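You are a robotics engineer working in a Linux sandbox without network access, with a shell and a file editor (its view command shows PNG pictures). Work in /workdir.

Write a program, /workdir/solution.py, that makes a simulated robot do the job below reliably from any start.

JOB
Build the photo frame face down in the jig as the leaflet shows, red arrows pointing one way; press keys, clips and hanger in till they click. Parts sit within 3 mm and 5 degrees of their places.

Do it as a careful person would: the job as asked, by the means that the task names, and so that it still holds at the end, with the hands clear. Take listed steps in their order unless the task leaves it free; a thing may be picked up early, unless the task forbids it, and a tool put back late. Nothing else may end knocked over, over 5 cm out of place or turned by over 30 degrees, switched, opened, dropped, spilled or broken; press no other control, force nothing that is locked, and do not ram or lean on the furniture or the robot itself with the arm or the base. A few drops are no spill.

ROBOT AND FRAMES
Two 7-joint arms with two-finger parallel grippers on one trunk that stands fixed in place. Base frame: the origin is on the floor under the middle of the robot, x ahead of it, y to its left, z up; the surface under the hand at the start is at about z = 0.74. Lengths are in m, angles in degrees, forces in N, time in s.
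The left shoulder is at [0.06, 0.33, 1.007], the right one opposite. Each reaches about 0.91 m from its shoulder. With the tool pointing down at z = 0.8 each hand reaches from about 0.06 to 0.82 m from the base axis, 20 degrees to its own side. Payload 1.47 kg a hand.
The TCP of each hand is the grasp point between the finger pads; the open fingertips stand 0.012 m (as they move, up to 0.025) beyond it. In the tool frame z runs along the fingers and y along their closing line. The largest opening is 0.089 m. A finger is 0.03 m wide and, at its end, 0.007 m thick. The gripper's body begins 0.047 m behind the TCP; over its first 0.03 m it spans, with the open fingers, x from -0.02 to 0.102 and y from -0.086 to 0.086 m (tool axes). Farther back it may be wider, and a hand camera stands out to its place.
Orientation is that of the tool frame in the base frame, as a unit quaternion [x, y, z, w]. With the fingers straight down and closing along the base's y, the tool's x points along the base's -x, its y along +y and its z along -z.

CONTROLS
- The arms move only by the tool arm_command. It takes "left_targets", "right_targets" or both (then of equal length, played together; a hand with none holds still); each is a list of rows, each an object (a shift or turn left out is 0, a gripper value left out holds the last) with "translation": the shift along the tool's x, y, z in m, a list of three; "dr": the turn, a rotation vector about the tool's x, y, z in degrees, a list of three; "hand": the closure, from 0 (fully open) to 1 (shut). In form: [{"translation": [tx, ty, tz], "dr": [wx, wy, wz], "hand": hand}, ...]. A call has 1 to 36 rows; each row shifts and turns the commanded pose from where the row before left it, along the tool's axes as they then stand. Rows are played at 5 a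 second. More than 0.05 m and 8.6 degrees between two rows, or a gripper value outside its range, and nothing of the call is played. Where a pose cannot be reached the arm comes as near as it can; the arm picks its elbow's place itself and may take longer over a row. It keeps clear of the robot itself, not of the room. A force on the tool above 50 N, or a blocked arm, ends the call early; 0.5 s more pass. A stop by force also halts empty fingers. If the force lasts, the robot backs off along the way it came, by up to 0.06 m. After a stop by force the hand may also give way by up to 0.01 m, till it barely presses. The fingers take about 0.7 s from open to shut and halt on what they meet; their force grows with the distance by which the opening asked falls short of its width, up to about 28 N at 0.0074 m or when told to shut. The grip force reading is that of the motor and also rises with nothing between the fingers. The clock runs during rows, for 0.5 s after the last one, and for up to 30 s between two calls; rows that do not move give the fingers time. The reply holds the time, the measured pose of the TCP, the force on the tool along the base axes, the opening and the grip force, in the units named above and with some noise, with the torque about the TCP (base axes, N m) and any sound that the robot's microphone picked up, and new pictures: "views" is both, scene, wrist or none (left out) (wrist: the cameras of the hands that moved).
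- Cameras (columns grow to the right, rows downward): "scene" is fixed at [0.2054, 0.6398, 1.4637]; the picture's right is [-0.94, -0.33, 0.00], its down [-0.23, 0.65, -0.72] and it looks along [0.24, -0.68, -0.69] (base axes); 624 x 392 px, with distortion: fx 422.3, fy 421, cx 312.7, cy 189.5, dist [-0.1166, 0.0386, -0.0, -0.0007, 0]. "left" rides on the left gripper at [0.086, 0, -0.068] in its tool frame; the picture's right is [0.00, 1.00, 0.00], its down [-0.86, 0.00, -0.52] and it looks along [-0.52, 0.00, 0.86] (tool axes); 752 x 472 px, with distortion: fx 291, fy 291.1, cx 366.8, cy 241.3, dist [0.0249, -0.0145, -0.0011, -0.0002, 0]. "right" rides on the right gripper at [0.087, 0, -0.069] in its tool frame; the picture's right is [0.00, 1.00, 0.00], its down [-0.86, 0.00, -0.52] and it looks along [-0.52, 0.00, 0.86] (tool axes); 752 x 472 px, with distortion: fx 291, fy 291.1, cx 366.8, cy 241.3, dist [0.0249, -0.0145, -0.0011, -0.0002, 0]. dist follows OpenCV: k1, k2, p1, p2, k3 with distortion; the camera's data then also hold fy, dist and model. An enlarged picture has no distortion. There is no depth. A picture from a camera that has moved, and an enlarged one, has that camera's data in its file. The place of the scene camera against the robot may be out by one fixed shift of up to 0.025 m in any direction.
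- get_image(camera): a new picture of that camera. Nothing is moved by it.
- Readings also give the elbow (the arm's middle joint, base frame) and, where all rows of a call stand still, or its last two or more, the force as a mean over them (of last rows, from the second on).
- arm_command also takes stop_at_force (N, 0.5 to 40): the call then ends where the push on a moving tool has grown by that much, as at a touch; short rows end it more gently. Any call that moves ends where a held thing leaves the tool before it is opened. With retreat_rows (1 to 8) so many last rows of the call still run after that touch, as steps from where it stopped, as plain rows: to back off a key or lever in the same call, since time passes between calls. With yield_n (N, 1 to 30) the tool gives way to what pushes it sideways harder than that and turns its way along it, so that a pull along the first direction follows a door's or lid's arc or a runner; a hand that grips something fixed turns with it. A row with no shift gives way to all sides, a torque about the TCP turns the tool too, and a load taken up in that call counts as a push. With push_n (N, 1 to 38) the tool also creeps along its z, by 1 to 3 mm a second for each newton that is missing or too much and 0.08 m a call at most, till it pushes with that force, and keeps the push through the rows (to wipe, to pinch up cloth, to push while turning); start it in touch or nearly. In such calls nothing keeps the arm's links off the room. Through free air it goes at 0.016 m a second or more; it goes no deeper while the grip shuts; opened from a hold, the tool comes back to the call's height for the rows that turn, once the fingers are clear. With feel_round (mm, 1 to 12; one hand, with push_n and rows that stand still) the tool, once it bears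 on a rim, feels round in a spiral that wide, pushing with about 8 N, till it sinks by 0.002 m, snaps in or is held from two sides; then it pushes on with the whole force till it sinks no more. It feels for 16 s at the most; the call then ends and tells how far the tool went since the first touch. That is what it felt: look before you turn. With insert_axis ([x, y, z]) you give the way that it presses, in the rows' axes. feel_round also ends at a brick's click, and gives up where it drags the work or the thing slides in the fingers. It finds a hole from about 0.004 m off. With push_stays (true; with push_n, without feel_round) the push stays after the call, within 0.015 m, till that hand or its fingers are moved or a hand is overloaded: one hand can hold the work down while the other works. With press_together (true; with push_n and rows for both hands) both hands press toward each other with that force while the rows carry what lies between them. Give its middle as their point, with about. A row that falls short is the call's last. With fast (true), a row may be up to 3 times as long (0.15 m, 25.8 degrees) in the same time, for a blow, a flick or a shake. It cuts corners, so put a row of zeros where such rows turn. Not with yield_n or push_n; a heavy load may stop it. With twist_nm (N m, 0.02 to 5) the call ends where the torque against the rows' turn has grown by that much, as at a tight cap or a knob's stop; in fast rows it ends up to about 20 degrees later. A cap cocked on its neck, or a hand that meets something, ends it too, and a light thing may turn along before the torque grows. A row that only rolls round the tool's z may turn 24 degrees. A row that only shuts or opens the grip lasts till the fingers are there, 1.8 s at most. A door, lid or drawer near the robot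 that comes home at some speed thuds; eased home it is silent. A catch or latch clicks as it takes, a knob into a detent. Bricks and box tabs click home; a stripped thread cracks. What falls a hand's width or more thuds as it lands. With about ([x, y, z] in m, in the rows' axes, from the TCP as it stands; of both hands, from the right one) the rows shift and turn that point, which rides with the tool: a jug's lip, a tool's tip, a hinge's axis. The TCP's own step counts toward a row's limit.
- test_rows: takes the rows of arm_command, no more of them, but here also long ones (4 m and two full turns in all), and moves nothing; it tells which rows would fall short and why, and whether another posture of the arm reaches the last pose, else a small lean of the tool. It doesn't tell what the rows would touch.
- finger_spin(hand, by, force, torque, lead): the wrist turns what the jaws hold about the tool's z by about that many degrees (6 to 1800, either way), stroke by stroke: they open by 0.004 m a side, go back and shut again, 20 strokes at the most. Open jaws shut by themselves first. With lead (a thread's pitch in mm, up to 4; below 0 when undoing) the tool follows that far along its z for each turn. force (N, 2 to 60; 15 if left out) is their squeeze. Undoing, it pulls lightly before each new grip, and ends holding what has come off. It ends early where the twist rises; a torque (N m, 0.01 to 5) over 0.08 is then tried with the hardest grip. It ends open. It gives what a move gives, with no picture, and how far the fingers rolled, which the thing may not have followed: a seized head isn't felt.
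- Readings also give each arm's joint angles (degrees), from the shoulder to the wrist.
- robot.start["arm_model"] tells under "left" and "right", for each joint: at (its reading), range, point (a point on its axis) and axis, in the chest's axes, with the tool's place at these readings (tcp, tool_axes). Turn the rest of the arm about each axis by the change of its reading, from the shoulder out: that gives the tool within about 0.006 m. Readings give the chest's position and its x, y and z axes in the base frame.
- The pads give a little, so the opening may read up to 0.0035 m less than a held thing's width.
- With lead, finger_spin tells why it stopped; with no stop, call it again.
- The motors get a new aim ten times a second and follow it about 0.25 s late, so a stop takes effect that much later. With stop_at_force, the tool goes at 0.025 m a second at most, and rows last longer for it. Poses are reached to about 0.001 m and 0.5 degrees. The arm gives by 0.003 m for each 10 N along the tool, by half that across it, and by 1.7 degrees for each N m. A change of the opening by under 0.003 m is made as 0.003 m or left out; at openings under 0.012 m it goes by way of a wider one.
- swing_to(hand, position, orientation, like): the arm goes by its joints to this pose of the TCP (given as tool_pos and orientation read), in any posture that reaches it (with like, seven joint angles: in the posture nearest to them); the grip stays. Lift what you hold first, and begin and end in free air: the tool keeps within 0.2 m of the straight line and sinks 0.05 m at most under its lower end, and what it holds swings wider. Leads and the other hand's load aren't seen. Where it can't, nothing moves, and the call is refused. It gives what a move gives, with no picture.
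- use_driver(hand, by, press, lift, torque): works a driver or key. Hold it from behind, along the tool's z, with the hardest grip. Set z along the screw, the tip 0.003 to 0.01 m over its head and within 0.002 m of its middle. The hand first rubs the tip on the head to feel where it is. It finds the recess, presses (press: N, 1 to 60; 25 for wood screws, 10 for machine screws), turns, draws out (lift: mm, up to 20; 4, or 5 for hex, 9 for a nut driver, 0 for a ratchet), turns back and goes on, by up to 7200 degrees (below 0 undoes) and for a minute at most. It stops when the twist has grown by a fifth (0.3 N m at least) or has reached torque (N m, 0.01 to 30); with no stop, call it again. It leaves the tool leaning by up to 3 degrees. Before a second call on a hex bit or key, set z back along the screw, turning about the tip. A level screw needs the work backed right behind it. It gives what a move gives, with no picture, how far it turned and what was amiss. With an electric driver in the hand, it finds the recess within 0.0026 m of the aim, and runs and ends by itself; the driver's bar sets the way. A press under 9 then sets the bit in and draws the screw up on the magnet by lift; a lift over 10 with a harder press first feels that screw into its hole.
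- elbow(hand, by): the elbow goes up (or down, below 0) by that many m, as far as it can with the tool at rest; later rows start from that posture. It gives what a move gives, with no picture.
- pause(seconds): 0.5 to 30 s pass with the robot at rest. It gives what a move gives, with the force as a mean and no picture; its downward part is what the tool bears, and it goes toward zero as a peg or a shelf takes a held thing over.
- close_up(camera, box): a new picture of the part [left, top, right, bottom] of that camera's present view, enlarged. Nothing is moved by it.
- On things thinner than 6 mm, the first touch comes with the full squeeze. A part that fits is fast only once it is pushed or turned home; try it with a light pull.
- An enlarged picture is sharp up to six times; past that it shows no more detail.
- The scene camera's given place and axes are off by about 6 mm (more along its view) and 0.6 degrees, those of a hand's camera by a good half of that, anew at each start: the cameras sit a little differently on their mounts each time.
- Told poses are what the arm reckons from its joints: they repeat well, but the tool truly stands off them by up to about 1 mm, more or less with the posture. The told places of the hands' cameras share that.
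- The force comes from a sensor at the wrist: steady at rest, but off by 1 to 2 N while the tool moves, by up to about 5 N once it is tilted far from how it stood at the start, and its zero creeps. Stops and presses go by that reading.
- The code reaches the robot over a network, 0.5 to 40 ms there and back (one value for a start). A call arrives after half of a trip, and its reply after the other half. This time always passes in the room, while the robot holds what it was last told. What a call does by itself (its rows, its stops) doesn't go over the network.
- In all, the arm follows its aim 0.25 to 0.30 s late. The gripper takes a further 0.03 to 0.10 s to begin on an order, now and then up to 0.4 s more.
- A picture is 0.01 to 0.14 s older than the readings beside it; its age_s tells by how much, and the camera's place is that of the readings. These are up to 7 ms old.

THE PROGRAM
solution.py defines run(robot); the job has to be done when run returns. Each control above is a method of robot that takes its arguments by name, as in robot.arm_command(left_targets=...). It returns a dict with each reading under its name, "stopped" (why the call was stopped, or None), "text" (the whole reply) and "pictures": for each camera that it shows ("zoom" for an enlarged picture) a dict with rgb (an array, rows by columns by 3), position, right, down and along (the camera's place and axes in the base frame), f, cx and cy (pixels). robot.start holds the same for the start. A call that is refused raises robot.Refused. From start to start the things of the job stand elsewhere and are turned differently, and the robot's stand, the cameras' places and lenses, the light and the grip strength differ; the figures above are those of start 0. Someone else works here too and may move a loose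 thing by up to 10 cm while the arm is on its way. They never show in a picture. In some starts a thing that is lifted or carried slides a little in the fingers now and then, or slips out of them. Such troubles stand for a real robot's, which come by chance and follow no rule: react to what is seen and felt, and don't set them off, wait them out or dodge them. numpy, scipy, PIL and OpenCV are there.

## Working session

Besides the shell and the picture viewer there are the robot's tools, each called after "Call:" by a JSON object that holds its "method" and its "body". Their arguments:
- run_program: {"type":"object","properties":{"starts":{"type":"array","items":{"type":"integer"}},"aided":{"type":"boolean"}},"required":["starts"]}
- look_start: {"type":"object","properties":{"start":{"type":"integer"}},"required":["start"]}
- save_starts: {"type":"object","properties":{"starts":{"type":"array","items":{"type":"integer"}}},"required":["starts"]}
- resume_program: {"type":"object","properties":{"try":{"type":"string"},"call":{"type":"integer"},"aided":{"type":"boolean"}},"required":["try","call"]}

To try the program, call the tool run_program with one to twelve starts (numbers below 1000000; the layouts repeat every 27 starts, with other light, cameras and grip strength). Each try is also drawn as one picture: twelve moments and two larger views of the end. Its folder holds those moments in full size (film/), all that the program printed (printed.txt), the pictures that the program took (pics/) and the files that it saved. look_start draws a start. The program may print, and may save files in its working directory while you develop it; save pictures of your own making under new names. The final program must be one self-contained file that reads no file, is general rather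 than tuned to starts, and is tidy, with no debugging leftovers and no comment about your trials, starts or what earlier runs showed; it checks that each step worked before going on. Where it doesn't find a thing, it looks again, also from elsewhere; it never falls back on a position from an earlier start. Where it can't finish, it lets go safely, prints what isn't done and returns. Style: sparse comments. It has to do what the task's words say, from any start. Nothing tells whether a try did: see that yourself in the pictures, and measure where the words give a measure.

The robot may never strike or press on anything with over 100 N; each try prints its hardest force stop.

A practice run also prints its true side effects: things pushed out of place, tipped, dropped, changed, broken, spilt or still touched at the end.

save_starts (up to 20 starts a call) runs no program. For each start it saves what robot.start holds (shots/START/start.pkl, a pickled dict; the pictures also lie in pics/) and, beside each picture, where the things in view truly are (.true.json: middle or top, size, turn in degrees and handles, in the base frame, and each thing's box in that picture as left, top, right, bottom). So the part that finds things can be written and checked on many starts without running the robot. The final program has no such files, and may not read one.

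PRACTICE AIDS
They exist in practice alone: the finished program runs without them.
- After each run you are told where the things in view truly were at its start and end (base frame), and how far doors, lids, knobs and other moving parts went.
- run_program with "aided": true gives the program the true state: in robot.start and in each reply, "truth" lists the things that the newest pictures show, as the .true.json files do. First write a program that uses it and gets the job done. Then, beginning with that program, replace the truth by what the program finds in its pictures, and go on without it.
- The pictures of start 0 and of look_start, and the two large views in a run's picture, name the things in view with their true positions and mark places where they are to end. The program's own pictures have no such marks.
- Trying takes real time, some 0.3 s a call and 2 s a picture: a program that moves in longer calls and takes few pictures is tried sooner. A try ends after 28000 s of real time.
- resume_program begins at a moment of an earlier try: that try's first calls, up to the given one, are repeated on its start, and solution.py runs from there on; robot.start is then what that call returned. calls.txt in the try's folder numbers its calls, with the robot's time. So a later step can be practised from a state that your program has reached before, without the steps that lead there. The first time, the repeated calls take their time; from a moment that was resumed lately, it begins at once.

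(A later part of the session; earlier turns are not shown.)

```bash
cd /workdir && cat src/h_hands.py src/e_grasp.py
```

```text
# ---------------------------------------------------------------- taking, passing and putting down

def around(T, radius):
    return [T] + [shifted(T, [x, y, 0]) for x, y in arc(radius, span=(0, 300), count=6)]


def refit(model, views, T, sigma, P, frame=None, widest=2.5):
    """Fit a model that is known to lie within a few mm of T, at the scale of the views at the point P."""
    steps = reaches(views[-1], P, *widest * np.array([1, 0.7, 0.45, 0.25, 0.15, 0.08]))
    if len(views) == 1 and frame is None:
        sigma = (*sigma[:2], 0.05, *sigma[3:])
    return fit(model, views, T, sigma, steps, frame, slack=0.15, within=max(1.3, 0.15 * views[-1].pixels_per_mm(P)))


class Hands(Bench):
    def two_views(self, arm, hover, then, gap, P, span):
        """Arrive at hover by way of a second viewpoint; gives a view of the point P from each."""
        views = []
        arm.tried.append(then[0])
        for way in np.array([-EX, EY, -EY]) @ hover[:3, :3].T:
            if way[2] > -0.6 and not views:
                try:
                    arm.travel(shifted(hover, 0.05 * np.r_[way[:2], max(way[2], 0.2)]), [hover] + then, gap)
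                except NoWay:
                    continue
                arm.rest()
                views.append(arm.zoom(P, span))
        arm.travel(hover, then, gap)
        arm.rest()
        return views + [arm.zoom(P, span)]

    def shut_on(self, arm, kind, width):
        arm.set_gap(0, 4)
        least, most = (0.0012, 0.05) if width is None else (width - 0.0022, width + 0.0025)
        if not least < arm.gap < most:
            raise Failed(f"the fingers did not close on the {kind.name}")

    def let_go(self, arm, spare=0.006):
        arm.held = None
        arm.set_gap(min(arm.gap + spare, OPEN))
        arm.withdraw(-arm.T[:3, 2] * 0.016)

    def rise(self, arm):
        arm.follow([arm.aloft(arm.aim, EZ, arm.gap, 0.005)], step=0.012)

    def close_in(self, arm, T):
        """Move the open fingers along their length to T, stopping at a touch."""
        near = backed(T, 0.024)
        arm.follow([near], step=0.015)
        arm.settle(near)
        if arm.touch(T[:3, 2] * 0.024, 3.5, 0.002):
            if (T[:3, 3] - arm.T[:3, 3]) @ T[:3, 2] > 0.0026:
                arm.hindered.append(T)
                raise Failed("the fingers met something on their way")
            T = shifted(T, T[:3, 2] * ((arm.T[:3, 3] - T[:3, 3]) @ T[:3, 2] - 0.0006))
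        arm.settle(T, tries=2)

    def pick(self, part, grasp, rough=False):
        arm, kind = grasp.arm, part.kind
        self.use(arm)
        self.forget(part)
        T = part.T @ grasp.G
        hover = arm.aloft(T, -T[:3, 2], grasp.opening, 0.055)
        views = self.two_views(arm, hover, [T], grasp.opening, part.centre, 0.02 + kind.size.max())
        model = kind.model if part.T[2, 2] > 0.45 else kind.solid
        seen, score = refit(model, views, part.T, (2, 2, 1.2, 1, 1, 1.5), part.centre)
        for T in around(part.T, 0.0013):
            if score < 0.93:
                rival = refit(model, views, T, (1, 1, 0.8, 1, 1, 1.5), part.centre, widest=1.3)
                seen, score = best_of([(seen, score), rival])
        if score < 0.55:
            raise Failed(f"the {kind.name} is not where it was")
        self.close_in(arm, seen @ grasp.G)
        self.shut_on(arm, kind, None if rough else grasp.width)
        self.take_hold(arm, kind, seen, grasp)
        if arm.touch(EZ * 0.009, 12, 0.0006):
            self.work_loose(arm)
            raise Failed(f"the {kind.name} was stuck")
        self.lift(arm)
        arm.check_hold()

    def lift(self, arm):
        """Raise the held part; from near the table's edge it is also brought straight inward."""
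        path = [arm.aloft(arm.aim, EZ, arm.gap, 0.005)]
        way = -0.12 - apply(inv(self.J) @ path[0] @ arm.in_hand, arm.held.middle)[0]
        if way > 0.02:
            path.append(arm.aloft(shifted(path[0], self.J[:3, 0] * way), EZ, arm.gap))
            q = arm.rehearse(arm.q, [arm.aim, path[0]])
            if q is None or arm.rehearse(q, path, arm.gap, 0.004) is None:
                path.pop()
        arm.follow(path, step=0.012)

    def work_loose(self, arm):
        """Twist the held part to and fro under a light pull, which may shift the board; let go if it stays fast."""
        self.located = False
        twists = np.degrees(0.007 / arm.held.size.max()) * np.sin(np.linspace(0, 2 * np.pi, 25))
        for _ in range(6):
            arm.check_hold()
            pulling, pivot = raised(arm.aim, 0.003), (arm.T @ arm.in_hand)[:3, 3]
            arm.play([turned(pulling, turn(EZ, twist), pivot) for twist in twists], bearing=True)
            arm.ease()
            if not arm.touch(EZ * 0.009, 12, 0.0006):
                return
        self.let_go(arm)

    def take_hold(self, arm, kind, seen, grasp):
        """The pads centre the part between them; along them it stays as it was seen."""
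        miss = apply(inv(arm.T), (seen @ grasp.G)[:3, 3]) * [1, 0, 1]
        arm.held, arm.in_hand = kind, shifted(inv(grasp.G), miss)

    def look_in_hand(self, arm):
        """See whether the part has slid in the fingers."""
        arm.check_hold()
        kind = arm.held
        centre = apply(arm.in_hand, kind.middle)
        view = arm.zoom(apply(arm.T, centre), 0.012 + kind.size.max() * (1 if kind in SMALL else 2))
        view.blockers = view.blockers.only("own")
        expected, P = view.tool @ arm.in_hand, apply(view.tool, centre)
        if kind in RAILS:
            frame = view.tool
            sigma, widest, good, leeway = (2, 0.1, 1.5, 0.4, 3, 0.4), 2.5, 0.86, 0.015
            starts = [turned(shifted(expected, expected[:3, 0] * d * MM), turn(frame[:3, 1], pitch), P)
                      for d in sorted(range(-80, 81, 5), key=abs) for pitch in (0, -5, 5, -10, 10)]
        else:
            frame = axes(view.tool[:3, 1], P - view.eye)
            sigma, widest, good, leeway = (0.6, 0.1, 0.1, 0.4, 1.5, 0.4), 1.2, 0.75, 0.0018
            starts = [shifted(expected, frame[:, 0] * d * MM) for d in (0, -2, 2, -4, 4)]
        T, score = expected, 0
        for start in starts:
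            slid, rival = refit(kind.model, [view], start, sigma, P, frame, widest)
            if rival > score + (0.03 if kind in RAILS else 0.12):
                T, score = slid, rival
            if score > good:
                break
        if score > 0.35:
            arm.in_hand = inv(view.tool) @ T
        if score < good - 0.4 or norm(apply(T, kind.middle) - P) > leeway:
            raise Failed(f"the {kind.name} has slid in the fingers")

    def set_down(self, arm):
        """Lay what the hand holds on a free patch of the mat, within easy reach of both arms."""
        self.use(arm)
        kind, G = arm.held, inv(arm.in_hand)
        toward_upright = turn(EY, 30 * np.sign(G[2, 0]) * (G[2, 2] < -0.4))
        attitude = np.eye(3) if G[2, 2] < -0.7 else downward(0) @ toward_upright @ arm.in_hand[:3, :3]
        things = self.room.without("ground")
        berth, spare = (0.035, 0.024) if kind in SMALL else (0.018, 0.008)
        spots = [apply(self.J, [x * MM, y * MM, 0]) for x in range(-135, 106, 30) for y in range(-385, 386, 35)]
        facing = heading(arm.T[:, 0]) - heading(attitude @ G[:3, 0])

        def cost(P):
            patch = P + arc(0.03 + kind.size.max() / 3) @ np.eye(2, 3)
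            unseen = not np.any([view.shows(view.project(patch)) for view in self.surveys], 0).all()
            return max(norm(P - a.shoulder) for a in self.arms) + 2 * max(0.38 - P[0], 0) + 0.3 * unseen
        for P in sorted(spots, key=cost):
            for yaw in sorted(range(0, 360, 45), key=lambda a: abs(wrap(a - facing))):
                S = pose(turn(EZ, yaw) @ attitude, P)
                T = raised(S @ G, P[2] - lowest(S @ G, arm.outline(arm.gap)))
                points = apply(T @ arm.in_hand, kind.skin[::7])
                if things.distance(points).min() < berth or hand_room(things, T, arm.gap + spare) < 0.003:
                    continue
                try:
                    arm.travel(arm.aloft(T, EZ, arm.gap), [T])
                except NoWay:
                    continue
                arm.follow([raised(T, 0.025)])
                arm.touch(-EZ * 0.028, 2.5, 0.0015)
                self.last_seen = points.mean(0)
                self.inverted_key = self.last_seen if kind is KEY and G[2, 2] > 0.7 else None
                self.let_go(arm, spare)
                return self.rise(arm)
        raise NoWay(f"no free place for the {kind.name}")

    def meeting(self, kind, give, take):
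        """The part's pose in the air over the jig at which one hand can give it and the other take it."""
        a, b = give.G[:3, 2], take.G[:3, 2]
        across = unit(a - b) * -give.arm.side
        down = a + b if norm(a + b) > 0.1 else take.G[:3, 0]
        upright = axes(across, across * (across @ down) - down).T
        fingers = apply(take.G, EZ * fingertip(take.width))
        rolls = (0, -20, 20, -40) if norm(a + b) > 0.6 else range(-150, 181, 30)
        best = (np.inf, None)
        turns = itertools.product(rolls, (0, 25, -25), (0, 20, -20))
        for roll, yaw, tip in sorted(turns, key=lambda r: abs(r[0]) / 3 + abs(r[1]) + abs(r[2])):
            R = turn(EZ, yaw) @ turn(EX, tip) @ turn(EY, roll) @ upright
            S = pose(R, self.J[:3, 3] + EX * np.clip(0.48 - self.J[0, 3], -0.04, 0.04) - R @ fingers)
            bottom = min(min(lowest(S @ g.G, hand_skin(g.opening)), backed(S @ g.G, 0.25)[2, 3] - 0.09)
                         for g in (give, take))
            S = raised(S, self.J[2, 3] + 0.07 - min(bottom, lowest(S, kind.solid.points)))
            postures = [g.arm.posture_for([S @ g.G, backed(S @ g.G, 0.06)]) for g in (give, take)]
            if any(q is None or not g.arm.links_clear(q) for g, q in zip((give, take), postures)):
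                continue
            apart = cdist(give.arm.balls(postures[0]), take.arm.balls(postures[1])) - Arm.BERTHS - Arm.BERTHS[:, None]
            cost = give.arm.strain(postures[0]) + take.arm.strain(postures[1]) + 3 * (S[2, 3] - self.J[2, 3] - 0.08)
            if apart.min() > 0.02 and cost < best[0]:
                best = (cost, S)
            if best[0] < 0.3:
                break
        return best[1]

    def hand_over(self, give, take, S):
        giver, taker, kind = give.arm, take.arm, give.arm.held
        giver.travel(S @ give.G, [backed(S @ give.G, 0.06)])
        giver.rest()
        giver.check_hold()
        S = self.jig_by[taker] @ inv(self.jig_by[giver]) @ giver.T @ giver.in_hand
        P = apply(S, kind.middle)
        views = self.two_views(taker, backed(S @ take.G, 0.05), [S @ take.G], take.opening, P, 0.025 + kind.size.max())
        model = Solid(kind.solid.pieces) if kind.shade == "dark" else kind.model
        frame = axes(taker.T[:3, 1], P - views[-1].eye)
        seen, score = refit(model, views, S, (1.5, 1.5, 0.3, 1, 1, 1), P, frame, 3)
        if score < 0.55:
            starts = [shifted(S @ at(yaw=a), giver.T[:3, 2] * d * MM) for a in (0, -8, 8, -16, 16) for d in (0, -2, 2)]
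            seen, score = best_of(refit(model, views, T, (1, 1, 0.3, 1, 1, 2), P, frame, 1.5) for T in starts)
        if score < 0.55:
            raise Failed(f"the {kind.name} is not seen in the {giver.name} hand")
        try:
            self.close_in(taker, seen @ take.G)
            self.shut_on(taker, kind, take.width)
        except Failed:
            self.let_go(taker)
            taker.follow([backed(taker.aim, 0.04)])
            raise
        self.take_hold(taker, kind, seen, take)
        self.let_go(giver)
        giver.follow([backed(giver.aim, 0.045)])
        self.use(taker)
        taker.check_hold()

    # ---- choosing how to take a part

    def direct_grasp(self, part, place, grips, margin=0.0015):
        """A grasp in which the part can be both lifted and put in its place."""
        kind, others = part.kind, self.room.without(part)
        goal = raised(self.J @ place, 0.007 * (kind is KEY))
        return part.choose([(g, T) for T in part.poses if T[2, 2] > 0.45
                            for g in grasps(self.arms, kind, grips, -EZ, [(T, others), (goal, others)], margin)])

    def slanting_grasp(self, key):
        """A grasp on a key that stands on its end, so much aslant that the hand can lay it flat."""
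        others = self.room.without(key)
        return key.choose([(g, T) for T in key.poses if abs(T[2, 0]) > 0.9
                           for g in grasps(self.arms, KEY, KEY.grips[1:], unit(-T[2, :3] - 0.8 * EZ), [(T, others)])
                           if g.G[2, 2] < -0.4])

    def handover_grasps(self, part, place):
        """Grasps for one hand to lift the part and the other to take it over, and where they meet."""
        kind, others = part.kind, self.room.without(part)
        goal = raised(self.J @ place, 0.0054 * (kind is KEY))
        # A key is so low that both hands grip it firmly only if their fingertips come close.
        berth = np.array([2, 2, 0.8 if kind is KEY else 2]) * MM
        for giver in self.arms_for(part.centre):
            pairs = []
            for take in grasps([giver.other], kind, kind.passing[1], -EZ, [(goal, others)])[:4]:
                for T in part.poses:
                    crowded = others.without()
                    for gap in (take.width, take.opening):
                        crowded.put(gap, T @ take.G, [P + berth * np.sign(P - P.mean(0)) for P in hand_blocks(gap)])
                    gives = grasps([giver], kind, kind.passing[0], -T[2, :3], [(T, crowded)])
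                    pairs += [(give, take, T) for give in gives[:3]]
            for give, take, T in sorted(pairs, key=lambda pair: -pair[0].worth - pair[1].worth)[:8]:
                S = self.meeting(kind, give, take)
                if S is not None:
                    part.T = T
                    return give, take, S

    def take(self, part, place):
        """Get the part into a hand that can put it in its place; gives that arm, or None if it was only moved."""
        kind, scenes = part.kind, [(part.T, self.room.without(part))]
        grasp = self.direct_grasp(part, place, kind.grips[:2], 0.003) or self.direct_grasp(part, place, kind.grips[:2])
        if grasp:
            self.pick(part, grasp)
            return grasp.arm
        grasp = kind is KEY and self.slanting_grasp(part)
        if grasp:
            self.pick(part, grasp)
            return self.set_down(grasp.arm)
        plan = part.T[2, 2] < (0.9 if kind in SMALL else 0.45) and self.handover_grasps(part, place)
        if plan:
            self.pick(part, plan[0])
            self.hand_over(*plan)
            return plan[1].arm
        for grips in (kind.grips, rough_grips(kind, part.T)):
            for grasp in grasps(self.arms, kind, grips, -part.T[2, :3], scenes)[:1]:
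                self.pick(part, grasp, rough=True)
                return self.set_down(grasp.arm)
        self.forget(part)
        raise Failed(f"no way to take the {kind.name}")
# ---------------------------------------------------------------- ways to hold a part

SPARE = 0.0055


class Grasp:
    """The tool's pose G in the part's frame, with the width between the pads."""

    def __init__(self, G, width, worth, arm=None):
        self.G, self.width, self.worth, self.arm = G, width, worth, arm
        self.opening = width + SPARE


def pad_places(kind, grip, R):
    """Places of the TCP, with the tool's axes R, at which the pads bear on the grip; and their worth."""
    patch, body = (grip.patch - grip.centre) @ R, (kind.skin - grip.centre) @ R
    proud = body[np.abs(body[:, 1]) > grip.width / 2 + 0.00035]
    reach = np.abs(patch[:, 0]).max() + HALF_FINGER
    step, in_sight, standoff = (0.001, -0.006, 0.001) if kind in SMALL else (0.005, 0, 0.0022)
    places, worths = [np.zeros((0, 3))], [np.zeros(0)]
    for x in np.arange(-(reach // step), reach // step + 1) * step:
        inside = HALF_FINGER - np.abs(patch[:, 0] - x)
        if inside.max() < 0.002:
            continue
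        under = patch[inside > 0, 2]
        stop = proud[np.abs(proud[:, 0] - x) < HALF_FINGER + 0.0018, 2].min(initial=1) - standoff
        tips = np.arange(min(stop, under.max() + 0.004), under.min() + 0.002, -0.0006)
        depth = np.minimum(inside, tips[:, None] - patch[:, 2])
        held = ramp(depth, 0, 0.002) + 1e-9
        weight = held / held.sum(1, keepdims=True)
        spread = np.sqrt(np.abs(weight @ norm(patch) ** 2 - norm(weight @ patch) ** 2))
        worths.append(grip.worth + 1.5 * ramp(depth.max(1), 0.001, 0.005) + 0.4 * held.mean(1)
                      + 0.5 * ramp(spread, 0, 0.006) - 8 * abs(x - in_sight))
        places.append(grip.centre + (x * EX + np.outer(tips - fingertip(grip.width), EZ)) @ R.T)
    order = np.argsort(-np.concatenate(worths), kind="stable")
    return np.vstack(places)[order], np.concatenate(worths)[order]


def best_grasp(kind, grip, R, scenes, margin):
    """The best grasp with the tool's axes R that keeps clear in all scenes: (part's pose, obstacles)."""
    places, worths = pad_places(kind, grip, R)
    wide, thick = 0.015 + margin, (grip.width + SPARE) / 2 + 0.006 + margin
    soles = np.array([[x, side * y, fingertip(grip.width)] for x in np.linspace(-wide, wide, 7)
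                      for y in np.linspace(grip.width / 2, thick, 3) for side in (1, -1)]) @ R.T
    refused = np.full((1, 3), np.inf)
    for i in range(0, np.sum(worths > 0.7), 100):
        points = (places[i:i + 100, None] + soles).reshape(-1, 3)
        free = np.all([boxes.distance(apply(T, points), 0.002) > 0.0009 for T, boxes in scenes], 0)
        for k in i + np.flatnonzero(free.reshape(-1, len(soles)).all(1)):
            if norm(refused - places[k]).min() > 0.002 and worths[k] > 0.7:
                grasp = Grasp(pose(R, places[k]), grip.width, worths[k])
                if all(hand_room(boxes, T @ grasp.G, gap) > 0.0005
                       for T, boxes in scenes for gap in (grasp.opening, grip.width)):
                    return grasp
                refused = np.vstack([refused, places[k]])
                if len(refused) > 30:
                    return None
    return None


def grasps(arms, kind, grips, down, scenes, margin=0.0015):
    """Grasps from about the direction down (part's frame) that an arm can take in all scenes, best first."""
    found, ideal = [], 0
    for lean in sorted(range(-40, 41, 10), key=abs):
        if found and max(g.worth for g in found) > ideal - 0.012 * abs(lean) - 0.25:
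            break
        for grip, flip in itertools.product(grips, (1, -1)):
            if abs(grip.axis @ down) > 0.72:
                continue
            R = axes(flip * grip.axis, down - grip.axis * (grip.axis @ down)) @ turn(EY, lean)
            slope = min(-(T[:3, :3] @ R)[2, 2] for T, _ in scenes)
            grasp = best_grasp(kind, grip, R, scenes, margin) if slope > 0.64 else None
            if grasp is None:
                continue
            tools = [T @ grasp.G for T, _ in scenes]
            for arm in [a for a in arms if a.reluctance(tools[0]) < np.inf]:
                postures = [arm.posture_for([T, backed(T, 0.06), raised(T, 0.06)]) for T in tools]
                if all(q is not None and arm.links_clear(q) for q in postures):
                    strain = sum(map(arm.strain, postures))
                    cost = 0.012 * abs(lean) + 1 - slope + 0.5 * strain + arm.reluctance(tools[0])
                    found.append(Grasp(grasp.G, grip.width, grasp.worth - cost, arm))
                    ideal = max(ideal, grasp.worth)
    return sorted(found, key=lambda g: -g.worth)


def rough_grips(kind, T):
    """Level grips on the whole part, whatever faces they meet."""
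    points = np.vstack([kind.solid.points, kind.skin[::len(kind.skin) // 150]])
    grips = [Grip(turn(EZ, yaw)[:, 0] @ T[:3, :3], points) for yaw in range(0, 180, 15)]
    for grip, before, after in zip(grips, np.roll(grips, 1), np.roll(grips, -1)):
        grip.worth = -15 * grip.width - 60 * abs(before.width - after.width)
    return [grip for grip in grips if grip.width < 0.05]
```

```bash
cd /workdir && sed -n 1,330p src/i_build.py
```

```text
# ---------------------------------------------------------------- building the frame

ENTRY = {KEY: 0.012, CLIP: 0.007, HANGER: 0.003}
SUNK = {KEY: 0.0035, CLIP: 0.0038, HANGER: 0.00085}
PECKS = {KEY: 2, CLIP: 8, HANGER: 8}
PINCH_DEPTH = 0.011
RIM = 0.03


def on_edge(P, side, lean, gap):
    """The tool's pose, its camera toward the heading side, with the fingertips' lower edge at the point P."""
    return pose(downward(side) @ turn(EY, lean), P) @ pose(None, [HALF_FINGER * np.sign(lean), 0, -fingertip(gap)])


class Pinch:
    """Fingers pitched down over and under a sheet's edge, which lies toward -inward in the sheet's frame."""

    def __init__(self, kind, inward, along, pitch, flip):
        self.inward, self.pitch, self.flip, self.thickness = inward, pitch, flip, kind.size[2]
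        self.hinge = np.cross(EZ, inward)
        self.length, self.width = abs(inward @ kind.size), abs(self.hinge @ kind.size)
        self.far = inward * self.length / 2
        self.edge = self.hinge * along - self.far
        a = np.radians(pitch)
        self.opening = 0.002 + (self.thickness + 0.002 + PINCH_DEPTH * np.sin(a)) / np.cos(a)
        self.open = self.tool(pitch, self.opening, 0.002)
        self.shut = self.tool(0, self.thickness, 0)

    def tool(self, pitch, gap, play):
        R = turn(self.hinge, pitch)
        ahead, up = R @ self.inward, R @ EZ
        place = self.edge + up * (gap / 2 - play) - ahead * (fingertip(gap) - PINCH_DEPTH)
        return pose(axes(self.flip * up, ahead), place)

    def propped(self, S, pitch):
        """The sheet at S, with the held edge raised about the far one."""
        return S @ shifted(turned(np.eye(4), turn(self.hinge, pitch), self.far), -self.inward * 0.002)

    def entering(self, S, rim, sense):
        """The propped sheet's way into the rebate: it starts turned, so that its corners clear the sides."""
        end, inward = self.propped(S, self.pitch), S[:3, :3] @ self.inward
        pivot = apply(end, self.far) - inward * (rim - S[2, 3]) / 2 / np.tan(np.radians(self.pitch))
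        return [shifted(turned(end, expm(EZ * a), pivot), -inward * (self.width / 2 * abs(np.sin(a)) + 0.003))
                for a in np.linspace(sense * np.arccos(1 - 0.0065 / self.width), 0, 12)] + [end]

    def lowering(self, S, G, rim):
        """Tool poses and openings that let the held edge down on the lower pad, till that is just over rim."""
        a, start = np.radians(self.pitch), self.propped(S, self.pitch)
        edge, along = apply(inv(G), self.edge), self.hinge @ G[:3, :3]
        depth = fingertip(self.thickness) - edge[2] + edge[0] * along[2] / along[0]
        last = np.degrees(np.arcsin((rim + 0.001 - S[2, 3] + depth * np.sin(a) + 0.007 * np.cos(a)) / self.length))
        poses, gaps = [], []
        for pitch in np.linspace(self.pitch, last, 24):
            bend = np.radians(self.pitch - pitch)
            gaps.append(depth * np.tan(bend) + self.thickness / np.cos(bend) + 0.004)
            way = apply(self.propped(S, pitch), self.edge) - apply(start, self.edge)
            way += start[:3, 2] * (gaps[-1] - self.thickness) / 2
            poses.append(backed(shifted(start @ G, way), fingertip(gaps[-1]) - fingertip(self.thickness)))
        return poses, gaps


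class Builder(Hands):
    """pending, once a part has been let go at its place, is what is left to do to get it home."""

    def __init__(self, robot):
        super().__init__(robot)
        self.stocked, self.unpressed, self.pending = False, {}, None
        self.troubles = (Failed, robot.Refused, ValueError, cv2.error)

    def jig_in(self, views, marks, J, P):
        """The jig's pose, about J, as the marks round the point P show it in the views; and their support."""
        about, model = pose(J[:3, :3], P), Wire(marks.segments - apply(inv(J), P))
        sigma = (1, 1, 0.9, 0.05, 0.05, 0.8 if marks is BACK_MARKS else 0.3)
        fits = [refit(model, views, T, sigma, P, widest=1.4) for T in around(about, 0.0016)]
        seen, score = max(fits, key=lambda f: f[1] - 10 * norm(f[0][:3, 3] - P))
        return seen @ inv(about) @ J, score

    def sight_jig(self, arm, T, P, gap=None, marks=FRAME_EDGES, height=0.03, span=0.06):
        """Hover over the pose T and give the jig's pose as seen round the point P, both in the jig's frame."""
        T, P = self.J @ T, apply(self.J, [*P[:2], RIM])
        views = self.two_views(arm, arm.aloft(T, EZ, gap or arm.gap, height), [T], gap, P, span)
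        for view in views:
            view.blockers = view.blockers.only("own", "held", *self.placed(RAILS if marks is JIG_EDGES else [CLIP]))
        J, score = self.jig_in(views, marks, self.J, P)
        if arm.held is not None:
            self.look_in_hand(arm)
        if score < 0.5:
            self.located = False
            raise Failed("the work in the jig does not look as it should")
        return J

    def sight_place(self, arm, place, *how):
        """The tool's pose that puts the held part in its place, as this hand's camera sees both."""
        J = self.sight_jig(arm, place @ inv(arm.in_hand), place[:3, 3], None, *how)
        return J @ place @ inv(arm.in_hand)

    # ---- rails

    def put_rail(self, arm, place):
        """Come down a little outside the mitres of the neighbours, then between the jig's corners."""
        T = self.sight_place(arm, place, JIG_EDGES, 0.04, 0.4)
        outward = (self.J @ place)[:3, 1]
        above = shifted(T, EZ * 0.024 + outward * 0.002)
        arm.follow([above], step=0.012)
        arm.settle(above)
        for way in (-EZ * 0.011, -EZ * 0.002 - outward * 0.0021, -EZ * 0.016):
            if arm.touch(way, 5):
                break
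        for radius in (0.0012, 0.0018, 0.0024):
            if 0.002 < arm.T[2, 3] - T[2, 3] < 0.022:
                arm.ease()
                arm.wiggle(radius)
                arm.touch(raised(T, -0.005)[:3, 3] - arm.aim[:3, 3], 6)
        arm.ease()
        arm.check_hold()
        seated = arm.T[2, 3] - T[2, 3] < 0.0025
        if seated:
            self.pending = lambda: True
            self.let_go(arm)
        else:
            arm.withdraw(EZ * 0.02)
        self.rise(arm)
        return seated

    # ---- keys, clips and hanger

    def dab(self, arm, T, depth):
        """Come down on the pose T till something is met, at most depth under it; gives the sideways drift."""
        above = raised(T, 0.003)
        arm.follow([raised(arm.aim, max(above[2, 3] - arm.aim[2, 3], 0)), above], step=0.01)
        arm.settle(above, 0.0003)
        start = arm.T
        arm.touch(-EZ * (0.003 + depth), 4, 0.0007)
        arm.check_hold()
        return (arm.T - start)[:2, 3]

    def peck(self, arm, T, entry):
        """Set the part down again and again, each time where its hole most likely is; tells whether it went in."""
        spots = np.array(list(itertools.product(np.arange(-15, 16) * 0.0002, repeat=2)))
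        sight = (T @ arm.in_hand - arm.T @ arm.true_mount)[:3, 3]
        mouth, centre, drift, misses = raised(T, entry), np.zeros(2), np.zeros(2), np.zeros((0, 3))

        def caught(at_spots):
            return np.exp(-(cdist(spots, at_spots) / 0.0009) ** 4)

        def sunk():
            return mouth[2, 3] - arm.T[2, 3] > SUNK[arm.held]
        if arm.held is HANGER:
            drift = self.dab(arm, shifted(mouth, -self.J[:3, 0] * 0.005), 0.005) / 2
            mouth[2, 3] = arm.T[2, 3]
        for _ in range(PECKS[arm.held]):
            odds = (1 + (norm(spots) / 0.001) ** 2) ** -2 * np.prod(1 - 0.8 * caught(misses[:, :2] - centre), 1)
            spot = centre + spots[np.argmax(odds @ caught(spots))]
            drift = (drift + self.dab(arm, shifted(mouth, [*spot - drift, 0]), entry + 0.005)) / 2
            misses = np.vstack([misses, (arm.T - mouth)[:3, 3]])
            if not sunk():
                arm.wiggle(0.0014, 1.5)
                arm.touch(-EZ * (entry + 0.005), 4, 0.0007)
            if sunk():
                return True
            # The hole lies where the camera's line of sight meets the height that was felt.
            centre = sight[:2] / sight[2] * (misses[:, 2].max() + 0.0003)
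        return False

    def put_small(self, arm, place):
        kind, clicks = arm.held, arm.clicks
        T = self.sight_place(arm, place, BACK_MARKS if kind is HANGER else FRAME_EDGES, ENTRY[kind] + 0.02)
        if self.peck(arm, T, ENTRY[kind]):
            if kind is KEY:
                arm.push(8, 4)
                arm.push(1, 5)
                self.pending = functools.partial(self.feel_key, place, clicks)
            elif arm.push_home(clicks):
                self.pending = lambda: True
        if self.pending:
            self.let_go(arm)
        else:
            arm.withdraw(EZ * 0.016)
        self.rise(arm)
        if kind is KEY and not self.pending:
            # Only a key's lower end slips readily into the slot.
            self.located = False
            self.reject_key(arm)
        return bool(self.pending)

    def touch_poses(self, points, gap=0.0, sides=None):
        """An arm, and its poses, all turned alike, that set its fingertips on the points (in the jig's frame)."""
        for lean, arm in itertools.product((0, 8, 16, 24), self.arms_for(apply(self.J, points[0]))):
            places = apply(self.jig_by[arm], points)
            outward = heading(places[0] - arm.shoulder)
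            for side in sorted(sides or [outward], key=lambda a: abs(wrap(a - outward))):
                poses = [on_edge(P, side, lean, gap) for P in places]
                if arm.posture_for([raised(T, dz) for T in poses for dz in (0.04, -0.01)]) is not None:
                    self.use(arm)
                    return arm, poses
        raise NoWay("no arm reaches a place on the frame")

    def feel_down(self, arm, T, gap=0.0):
        arm.travel(arm.aloft(T, EZ, gap), [T], gap)
        arm.follow([raised(T, 0.012)], gap, still=2)
        arm.settle(raised(T, 0.012), 0.0007)
        arm.touch(-EZ * 0.025, 2, 0.0008)

    def feel_heights(self, points, gap=0.0, sides=None):
        """How much higher than expected the work stands at each further point, measured from the first."""
        arm, poses = self.touch_poses(points, gap, sides)
        heights = []
        for T in poses:
            self.feel_down(arm, T, gap)
            arm.push(3, 4)
            heights.append(arm.T[2, 3] - T[2, 3])
            arm.withdraw(EZ * 0.012)
            self.rise(arm)
        return np.array(heights[1:]) - heights[0]

    def feel_key(self, place, clicks):
        """A key's ends look alike. The right way up it rests on its catch; the wrong way up it sinks flush."""
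        top = np.array([*place[:2, 3], RIM])
        proud, = self.feel_heights([top - EX * 0.034 * np.sign(top[0]), top])
        if self.active.clicks > clicks:
            return True
        if proud < 0.0005:
            return self.draw_key(place)
        self.unpressed[name_of(place)] = place
        return True

    def press_key(self, place):
        clicks = self.active.clicks
        arm, (T,) = self.touch_poses([[*place[:2, 3], RIM]])
        for _ in range(2):
            if arm.clicks == clicks:
                self.feel_down(arm, T)
                if arm.push_home(clicks):
                    del self.unpressed[name_of(place)]
                arm.withdraw(EZ * 0.016)
                self.rise(arm)
        if arm.clicks == clicks:
            del self.unpressed[name_of(place)], self.home[name_of(place)]
            self.pending = functools.partial(self.draw_key, place)
            raise Failed("the key does not click")

    def draw_key(self, place):
        """One hand raises the short rail and the key on it; the other takes the key by the half that stands out."""
        drawer = self.arms[int(place[1, 3] < 0)]
        holder, out, lift = drawer.other, place[:3, 0] * np.sign(place[1, 0]) * drawer.side, 0.008
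        middle = np.array([place[0, 3], 0.02 * holder.side, RIM - 0.0068])
        hold = on_edge(middle, 90 * holder.side, -32, 0.03)
        for lean in (-0.1, -4, -8):
            draw = on_edge(np.array([*place[:2, 3], RIM + 0.0012]) + out * 0.033, heading(out), lean, KEY.size[1])
            if drawer.posture_for([self.J @ draw, raised(self.J @ draw, 0.04)]) is not None:
                break
        lift -= 0.00025 * lean
        self.use(holder)
        self.close_in(holder, self.sight_jig(holder, hold, middle, 0.036, span=0.12) @ hold)
        self.shut_on(holder, SHORT_RAIL, 0.03)
        self.J, down = self.jig_by[drawer], holder.aim
        J = self.sight_jig(drawer, draw, place[:3, 3], 0.016)
        try:
            holder.touch(EZ * lift, 12, 0.0005)
            self.close_in(drawer, J @ draw)
            for _ in range(2):
                drawer.set_gap(0, 4)
                if drawer.gap < 0.005:
                    drawer.set_gap(0.016)
                    holder.touch(EZ * 0.004, 12, 0.0005)
            self.last_seen, self.pending = apply(J, place[:3, 3]), None
            self.shut_on(drawer, KEY, KEY.size[1])
            self.pending = functools.partial(self.draw_key, place)
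        finally:
            holder.touch(raised(down, -0.003)[:3, 3] - holder.aim[:3, 3], 10, 0.0005)
        drawer.held, drawer.in_hand = KEY, inv(draw) @ raised(place, lift)
        drawer.follow([raised(drawer.aim, 0.007)], step=0.001)
        drawer.check_hold()
        self.pending = None
        self.rise(drawer)
        holder.ease()
        self.let_go(holder)
        self.rise(holder)
        self.reject_key(drawer)

    def reject_key(self, arm):
        """Lay the held key down, and remember it as lying upside down."""
        self.set_down(arm)
        self.inverted_key = self.last_seen
        self.inspect_small(self.last_seen, KEY.shade)
        raise Failed("the key was the wrong way up")

    # ---- glass, photo and back

    def plan_pinch(self, part, place):
        """The arm, the pinch, the place (for the glass maybe turned round) and the tool's way with the sheet."""
        kind, others, options = part.kind, self.room.without(part), []
        for inward, flip, along in itertools.product((EX, -EX, EY, -EY), (1, -1), (0, 0.018, -0.018)):
            for pitch in (40, 48, 56, 62):
                pinch = Pinch(kind, inward, along, pitch, flip)
                T = part.T @ pinch.open
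                room = min(hand_room(others, backed(T, d), pinch.opening) for d in (0, 0.01, 0.02))
                for arm, twin in itertools.product(self.arms, kind.twins) if room > 0.0012 else ():
                    averted = max(0, arm.side * (twin[:3, :3] @ inward)[1])
                    cost = arm.reluctance(T) + 0.03 * pitch + 10 * abs(along) + 0.6 * averted - 200 * min(room, 0.003)
                    options.append((cost, arm, pinch, place @ twin))
                if room > 0.003:
                    break
        best = (np.inf,)
        for cost, arm, pinch, goal in sorted(options, key=lambda option: option[0]):
            T = part.T @ pinch.open
            lowering, gaps = pinch.lowering(self.J @ goal, pinch.shut, self.J[2, 3] + RIM)
            if cost > best[0] or hand_room(others, lowering[-1], gaps[-1]) < 0:
                continue
            try:
                there = [arm.aloft(T, -T[:3, 2], pinch.opening, 0.05), T, raised(T, pinch.length)]
            except NoWay:
                continue
            here = [raised(lowering[0], 0.04), lowering[0], lowering[-1]]
            postures = [arm.posture_for(there), arm.posture_for(here[::-1])]
            if all(q is not None and arm.links_clear(q) for q in postures):
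                way = there + sweep(there[-1], here[0])[1:-1] + here
                in_one = arm.posture_for(way) is not None
                cost += sum(map(arm.strain, postures)) + (0 if in_one else 0.7)
                best = min(best, (cost, arm, pinch, goal, way if in_one else there), key=lambda option: option[0])
        if len(best) == 1:
            raise Failed(f"no way to take the {kind.name}")
        return best[1:]

    def take_sheet(self, arm, part, pinch, way):
        kind = part.kind
        self.use(arm)
        self.forget(part)
        views = self.two_views(arm, way[0], way[1:], pinch.opening, apply(part.T, pinch.edge), 0.25)
        seen, score = refit(kind.model, views, part.T, (1.5, 1.5, 0.7, 0.3, 0.3, 0.6), part.centre)
```

```bash
cd /workdir && sed -n 330,600p src/i_build.py
```

```text
        seen, score = refit(kind.model, views, part.T, (1.5, 1.5, 0.7, 0.3, 0.3, 0.6), part.centre)
        if score < 0.6:
            raise Failed(f"the {kind.name} is not where it was")
        self.close_in(arm, seen @ pinch.open)
        arm.set_gap(0, 4)
        arm.held, arm.in_hand = kind, inv(pinch.shut)
        arm.check_hold()
        arm.follow([arm.aloft(arm.aim, EZ, pinch.thickness)], step=0.006)
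        arm.check_hold()

    def watch_sheet(self, arm):
        """Let the other hand's camera measure how the held sheet hangs; gives the jig's pose to go with that."""
        kind, watcher = arm.held, arm.other
        J = self.jig_by[watcher]
        expected = J @ inv(self.J) @ arm.T @ arm.in_hand
        views = self.close_views(expected[:3, 3] - EZ * 0.03, 0.27, 0.32, 2, watcher, expected[:3, 2])
        self.park(watcher)
        arm.check_hold()
        if not views:
            return self.J

        def fits(starts):
            return [refit(kind.model, views, T, (4, 4, 1.5, 1, 1, 4), T[:3, 3], T, 5) for T in starts]
        found = fits(turned(expected, turn(expected[:3, 2], swing), arm.T[:3, 3]) for swing in (0, 8, -8))
        if max(score for _, score in found) < 0.8:
            facing = copy.copy(views[0])
            facing.C = inv(expected) @ facing.C
            found += fits(expected @ T for T in flat_search(facing, 0, kind.rim, range(-45, 46, 3), None, 2, 0.003))
        seen, score = best_of(found)
        if score < 0.6:
            return self.J
        arm.in_hand = inv(arm.T) @ self.J @ inv(J) @ seen
        for view in views:
            view.blockers = view.blockers.only("own", "hand", "links").put("sheet", seen, kind.boxes)
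        frame, score = self.jig_in(views, FRAME_EDGES, J, apply(J, EZ * RIM))
        return self.J @ inv(J) @ frame if score > 0.6 else self.J

    def carry_sheet(self, arm, pinch, S, rim):
        hover = arm.aloft(pinch.propped(S, pinch.pitch) @ inv(arm.in_hand), EZ, arm.gap)
        arm.travel(hover, pinch.lowering(S, pinch.shut, rim)[0][::23], step=0.025)
        arm.rest()
        arm.check_hold()

    def lay_down(self, arm, pinch, S, rim):
        """Set the far edge down, straighten it, let the held edge down, and draw the lower finger from under it."""
        G = inv(arm.in_hand)
        for sense in (1, -1, 0):
            way = [T @ G for T in pinch.entering(S, rim, sense)]
            hover = raised(way[0], arm.aim[2, 3] - way[0][2, 3])
            q = arm.rehearse(arm.q, [arm.aim, hover], arm.gap, -0.01)
            if q is not None and arm.rehearse(q, [hover] + way[::4]) is not None:
                break
        arm.follow([hover, raised(way[0], 0.012)], step=0.012, degrees=3)
        arm.settle(raised(way[0], 0.012))
        arm.touch(-EZ * 0.014, 1.5, 0.0006)
        arm.check_hold()
        floor = max(arm.T[2, 3] - way[0][2, 3], 0)
        arm.play([raised(T, floor + (rim - S[2, 3]) / 5) for T in way[:1] * 2 + way + way[-1:]])
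        arm.held = None
        arm.play(*pinch.lowering(raised(S, floor), G, rim))
        arm.follow([shifted(arm.aim, -S[:3, :3] @ pinch.inward * 0.015)], step=0.001)
        arm.follow([backed(raised(arm.aim, 0.02), 0.02)])
        self.rise(arm)

    def put_sheet(self, part, place):
        arm, pinch, place, way = self.plan_pinch(part, place)
        self.take_sheet(arm, part, pinch, way)
        rim = self.J[2, 3] + RIM
        try:
            self.carry_sheet(arm, pinch, self.J @ place, rim)
            S = self.watch_sheet(arm) @ place
        except NoWay:
            self.carry_sheet(arm, pinch, part.T, part.T[2, 3])
            self.lay_down(arm, pinch, part.T, part.T[2, 3])
            raise
        self.last_seen = S[:3, 3]
        self.lay_down(arm, pinch, S, rim)

    def seat_sheet(self, kind, place):
        """Feel whether the sheet lies flat in the rebate; if not, sweep it off the rails."""
        side, top = self.arms_for(self.J[:3, 3])[0].side, place[2, 3] + kind.size[2]
        points = np.array([[0, 0.088, RIM], [0.025, 0.026, top], [-0.025, -0.026, top]]) * [1, side, 1]
        for attempt in range(3):
            for _, rail in RAIL_PLACES if attempt else ():
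                self.sweep_rail(rail)
            proud = self.feel_heights(points, 0.06, (90, -90))
            if proud.max() < 0.0013:
                return proud.min() > -0.65 * kind.size[2]
        return False

    def sweep_rail(self, rail):
        """Draw the spread fingertips inward just above a rail, as far as the rebate."""
        outward = heading((self.J @ rail)[:, 1])
        arm, (T,) = self.touch_poses([apply(rail, [0, 0.016, 0.02])], 0.06, (outward, outward - 180))
        self.feel_down(arm, T, 0.06)
        tips = apply(inv(self.J @ rail) @ arm.T, [[x, 0, fingertip(arm.gap)] for x in (HALF_FINGER, -HALF_FINGER)])
        arm.settle(raised(arm.T, 0.0009), 0.0003)
        arm.touch(-(self.J @ rail)[:3, 1] * (tips[:, 1].min() + 0.0125), 3, 0.0008)
        self.rise(arm)

    # ---- the leaflet's steps

    def fit_part(self, part, place):
        """One attempt to bring the part to its place."""
        kind = part.kind
        if kind in SHEETS:
            if norm(part.T[:3, 3] - (self.J @ place)[:3, 3]) < 0.015:
                self.forget(part)
            else:
                self.put_sheet(part, place)
            self.pending = functools.partial(self.seat_sheet, kind, place)
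            return
        arm = self.take(part, place)
        put = self.put_rail if kind in RAILS else self.put_small
        if arm is not None:
            self.last_seen = apply(self.J @ place, kind.middle)
            if not any(put(arm, place) for _ in range(2)):
                self.located = False
                raise Failed(f"the {kind.name} does not go in")

    def recover(self):
        """Get both hands empty and into free air."""
        for arm in sorted(self.arms, key=lambda a: a.held is not None):
            if arm.held is not None and arm.gap < 0.0009:
                x, y, _ = apply(arm.T @ arm.in_hand, arm.held.middle)
                self.last_seen, arm.held = self.landing(np.array([[x, y, self.J[2, 3] + z] for z in FALL])), None
            if self.air.distance(apply(arm.T, arm.outline(arm.gap))).min() < 0.005:
                if arm.held is None:
                    self.let_go(arm)
                self.rise(arm)
            if arm.held is not None:
                self.set_down(arm)

    def take_stock(self):
        """Find the parts that the hands will first have to work among."""
        for kind, count in ((LONG_RAIL, 2), (SHORT_RAIL, 2), (GLASS, 1), (PHOTO, 1), (BACK, 1), (KEY, 4)):
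            self.find(kind, count)
        self.stocked = True

    def find(self, kind, count):
        """The loose parts of a kind; looks first where one was last seen, else where the board holds them."""
        near, self.last_seen, before = self.last_seen, None, list(self.loose)
        parts = self.room.only(*self.loose, *self.home)
        if kind in SMALL and near is not None and parts.distance(near[None])[0] > 0.003:
            self.inspect_small(near, kind.shade)
        if kind in RAILS and near is not None:
            self.inspect_fallen(near, kind)
        if kind in SHEETS and not self.known(kind):
            self.inspect_flat(apply(self.J @ RESTS[kind], kind.middle), (kind,), self.J @ RESTS[kind])
        self.gather(kind, count, apply(self.J, STORES[kind]) if near is None else near)
        for part in self.known(kind):
            part.tumbled |= part.centre[2] < self.J[2, 3] or (near is not None and part not in before)
        return self.known(kind)

    def fill(self, place, kind, count):
        """Fit one of the count parts of the kind that should be loose. A key lost at its slot may lie in it."""
        P = (self.J @ place)[:3, 3]
        lost_there = self.last_seen is not None and norm(self.last_seen - P) < 0.03
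        parts = self.find(kind, count)
        if kind is KEY and lost_there and len(parts) < count:
            self.pending = functools.partial(self.feel_key, place, self.active.clicks)
        elif parts:
            # A fallen rail comes first, as it may lie on the others; of small parts the tumbled come last.
            part = min(parts, key=lambda p: (p.tries, p.tumbled != (kind in RAILS), norm(p.centre - P)))
            part.tries += 1
            self.fit_part(part, place)
        else:
            raise Hopeless(f"no {kind.name} is to be seen")

    def misplaced(self, items, spot=None):
        """Those of the parts that neither a look at the whole frame nor one at their spot finds in their places."""
        P = apply(self.J, spot or [0, 0, RIM])
        views = self.close_views(P, 0.24 if spot else 0.21, 0.3, 2)
        if not views:
            raise Failed("the frame cannot be looked at")
        J, _ = self.jig_in(views, JIG_EDGES, self.J, P)
        wrong = []
        for name, (kind, place) in items.items():
            S = J @ place
            seen, score = refit(kind.model, views, S, (2, 2, 1, 1, 1, 3), S[:3, 3], S)
            if score < 0.6 or norm(seen[:3, 3] - S[:3, 3]) > 0.003 or angle(seen, S) > 5:
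                wrong += [name] if spot else self.misplaced({name: (kind, place)}, [*place[:2, 3], RIM])
        return wrong

    def check_rails(self):
        """Strike off the rails that do not lie in their places; tells whether all do."""
        wrong = self.misplaced(self.home) if self.home else []
        for name in wrong:
            self.last_seen = (self.J @ self.home.pop(name)[1])[:3, 3]
            self.room.drop(name)
        return not wrong

    def advance(self, items):
        """Do the next thing for one step of the leaflet; tells whether the step is done."""
        self.recover()
        if not self.located:
            self.locate()
            if items is STEPS[0]:
                self.check_rails()
        if not self.stocked:
            self.take_stock()
        missing = [name for name in items if name not in self.home]
        if not missing:
            for place in reversed(list(self.unpressed.values())):
                self.press_key(place)
            return items is not STEPS[0] or self.check_rails()
        kind, place = items[missing[0]]
        if self.pending is None:
            self.fill(place, kind, sum(items[name][0] is kind for name in missing))
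        if self.pending is not None:
            is_home, self.pending = self.pending(), None
            if not is_home:
                raise Failed(f"the {kind.name} is not home")
            self.home[missing[0]], self.last_seen = (kind, place), None
            self.room.put(missing[0], self.J @ place, kind.boxes)
        return False

    def step(self, items):
        """Advance till the step is done, or twenty attempts in a row have brought no part home."""
        attempts, most = 0, len(self.home)
        while attempts < 20:
            try:
                if self.advance(items):
                    return
            except self.troubles as trouble:
                print(f"Looking again: {trouble}.")
            attempts, most = (0, len(self.home)) if len(self.home) > most else (attempts + 1, most)
        raise Hopeless("too many attempts failed")

    def build(self):
        for items in STEPS:
            self.step(items)
        for name in self.misplaced({name: self.home[name] for name in self.placed((*RAILS, CLIP, HANGER))}):
            del self.home[name]

    def stand_clear(self):
        for action in (self.recover, *[functools.partial(self.park, arm) for arm in self.arms]):
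            try:
                action()
            except self.troubles as trouble:
                print(f"While standing clear: {trouble}.")


def numbered(places):
    return {kind.name + (f" {i + 1}" if len(places) > 1 else ""): (kind, T) for i, (kind, T) in enumerate(places)}


STEPS = [numbered(places)
         for places in (RAIL_PLACES, KEY_PLACES, *[[p] for p in SHEET_PLACES], CLIP_PLACES, HANGER_PLACES)]


def name_of(place):
    return next(name for items in STEPS for name, (_, T) in items.items() if T is place)


def run(robot):
    builder = Builder(robot)
    try:
        builder.build()
    except (*builder.troubles, Hopeless) as trouble:
        print(f"Stopped: {trouble}.")
    builder.stand_clear()
    missing = [name for items in STEPS for name in items if name not in builder.home or name in builder.unpressed]
    print("Not done: " + ", ".join(missing) + "." if missing else "The frame is built.")
```

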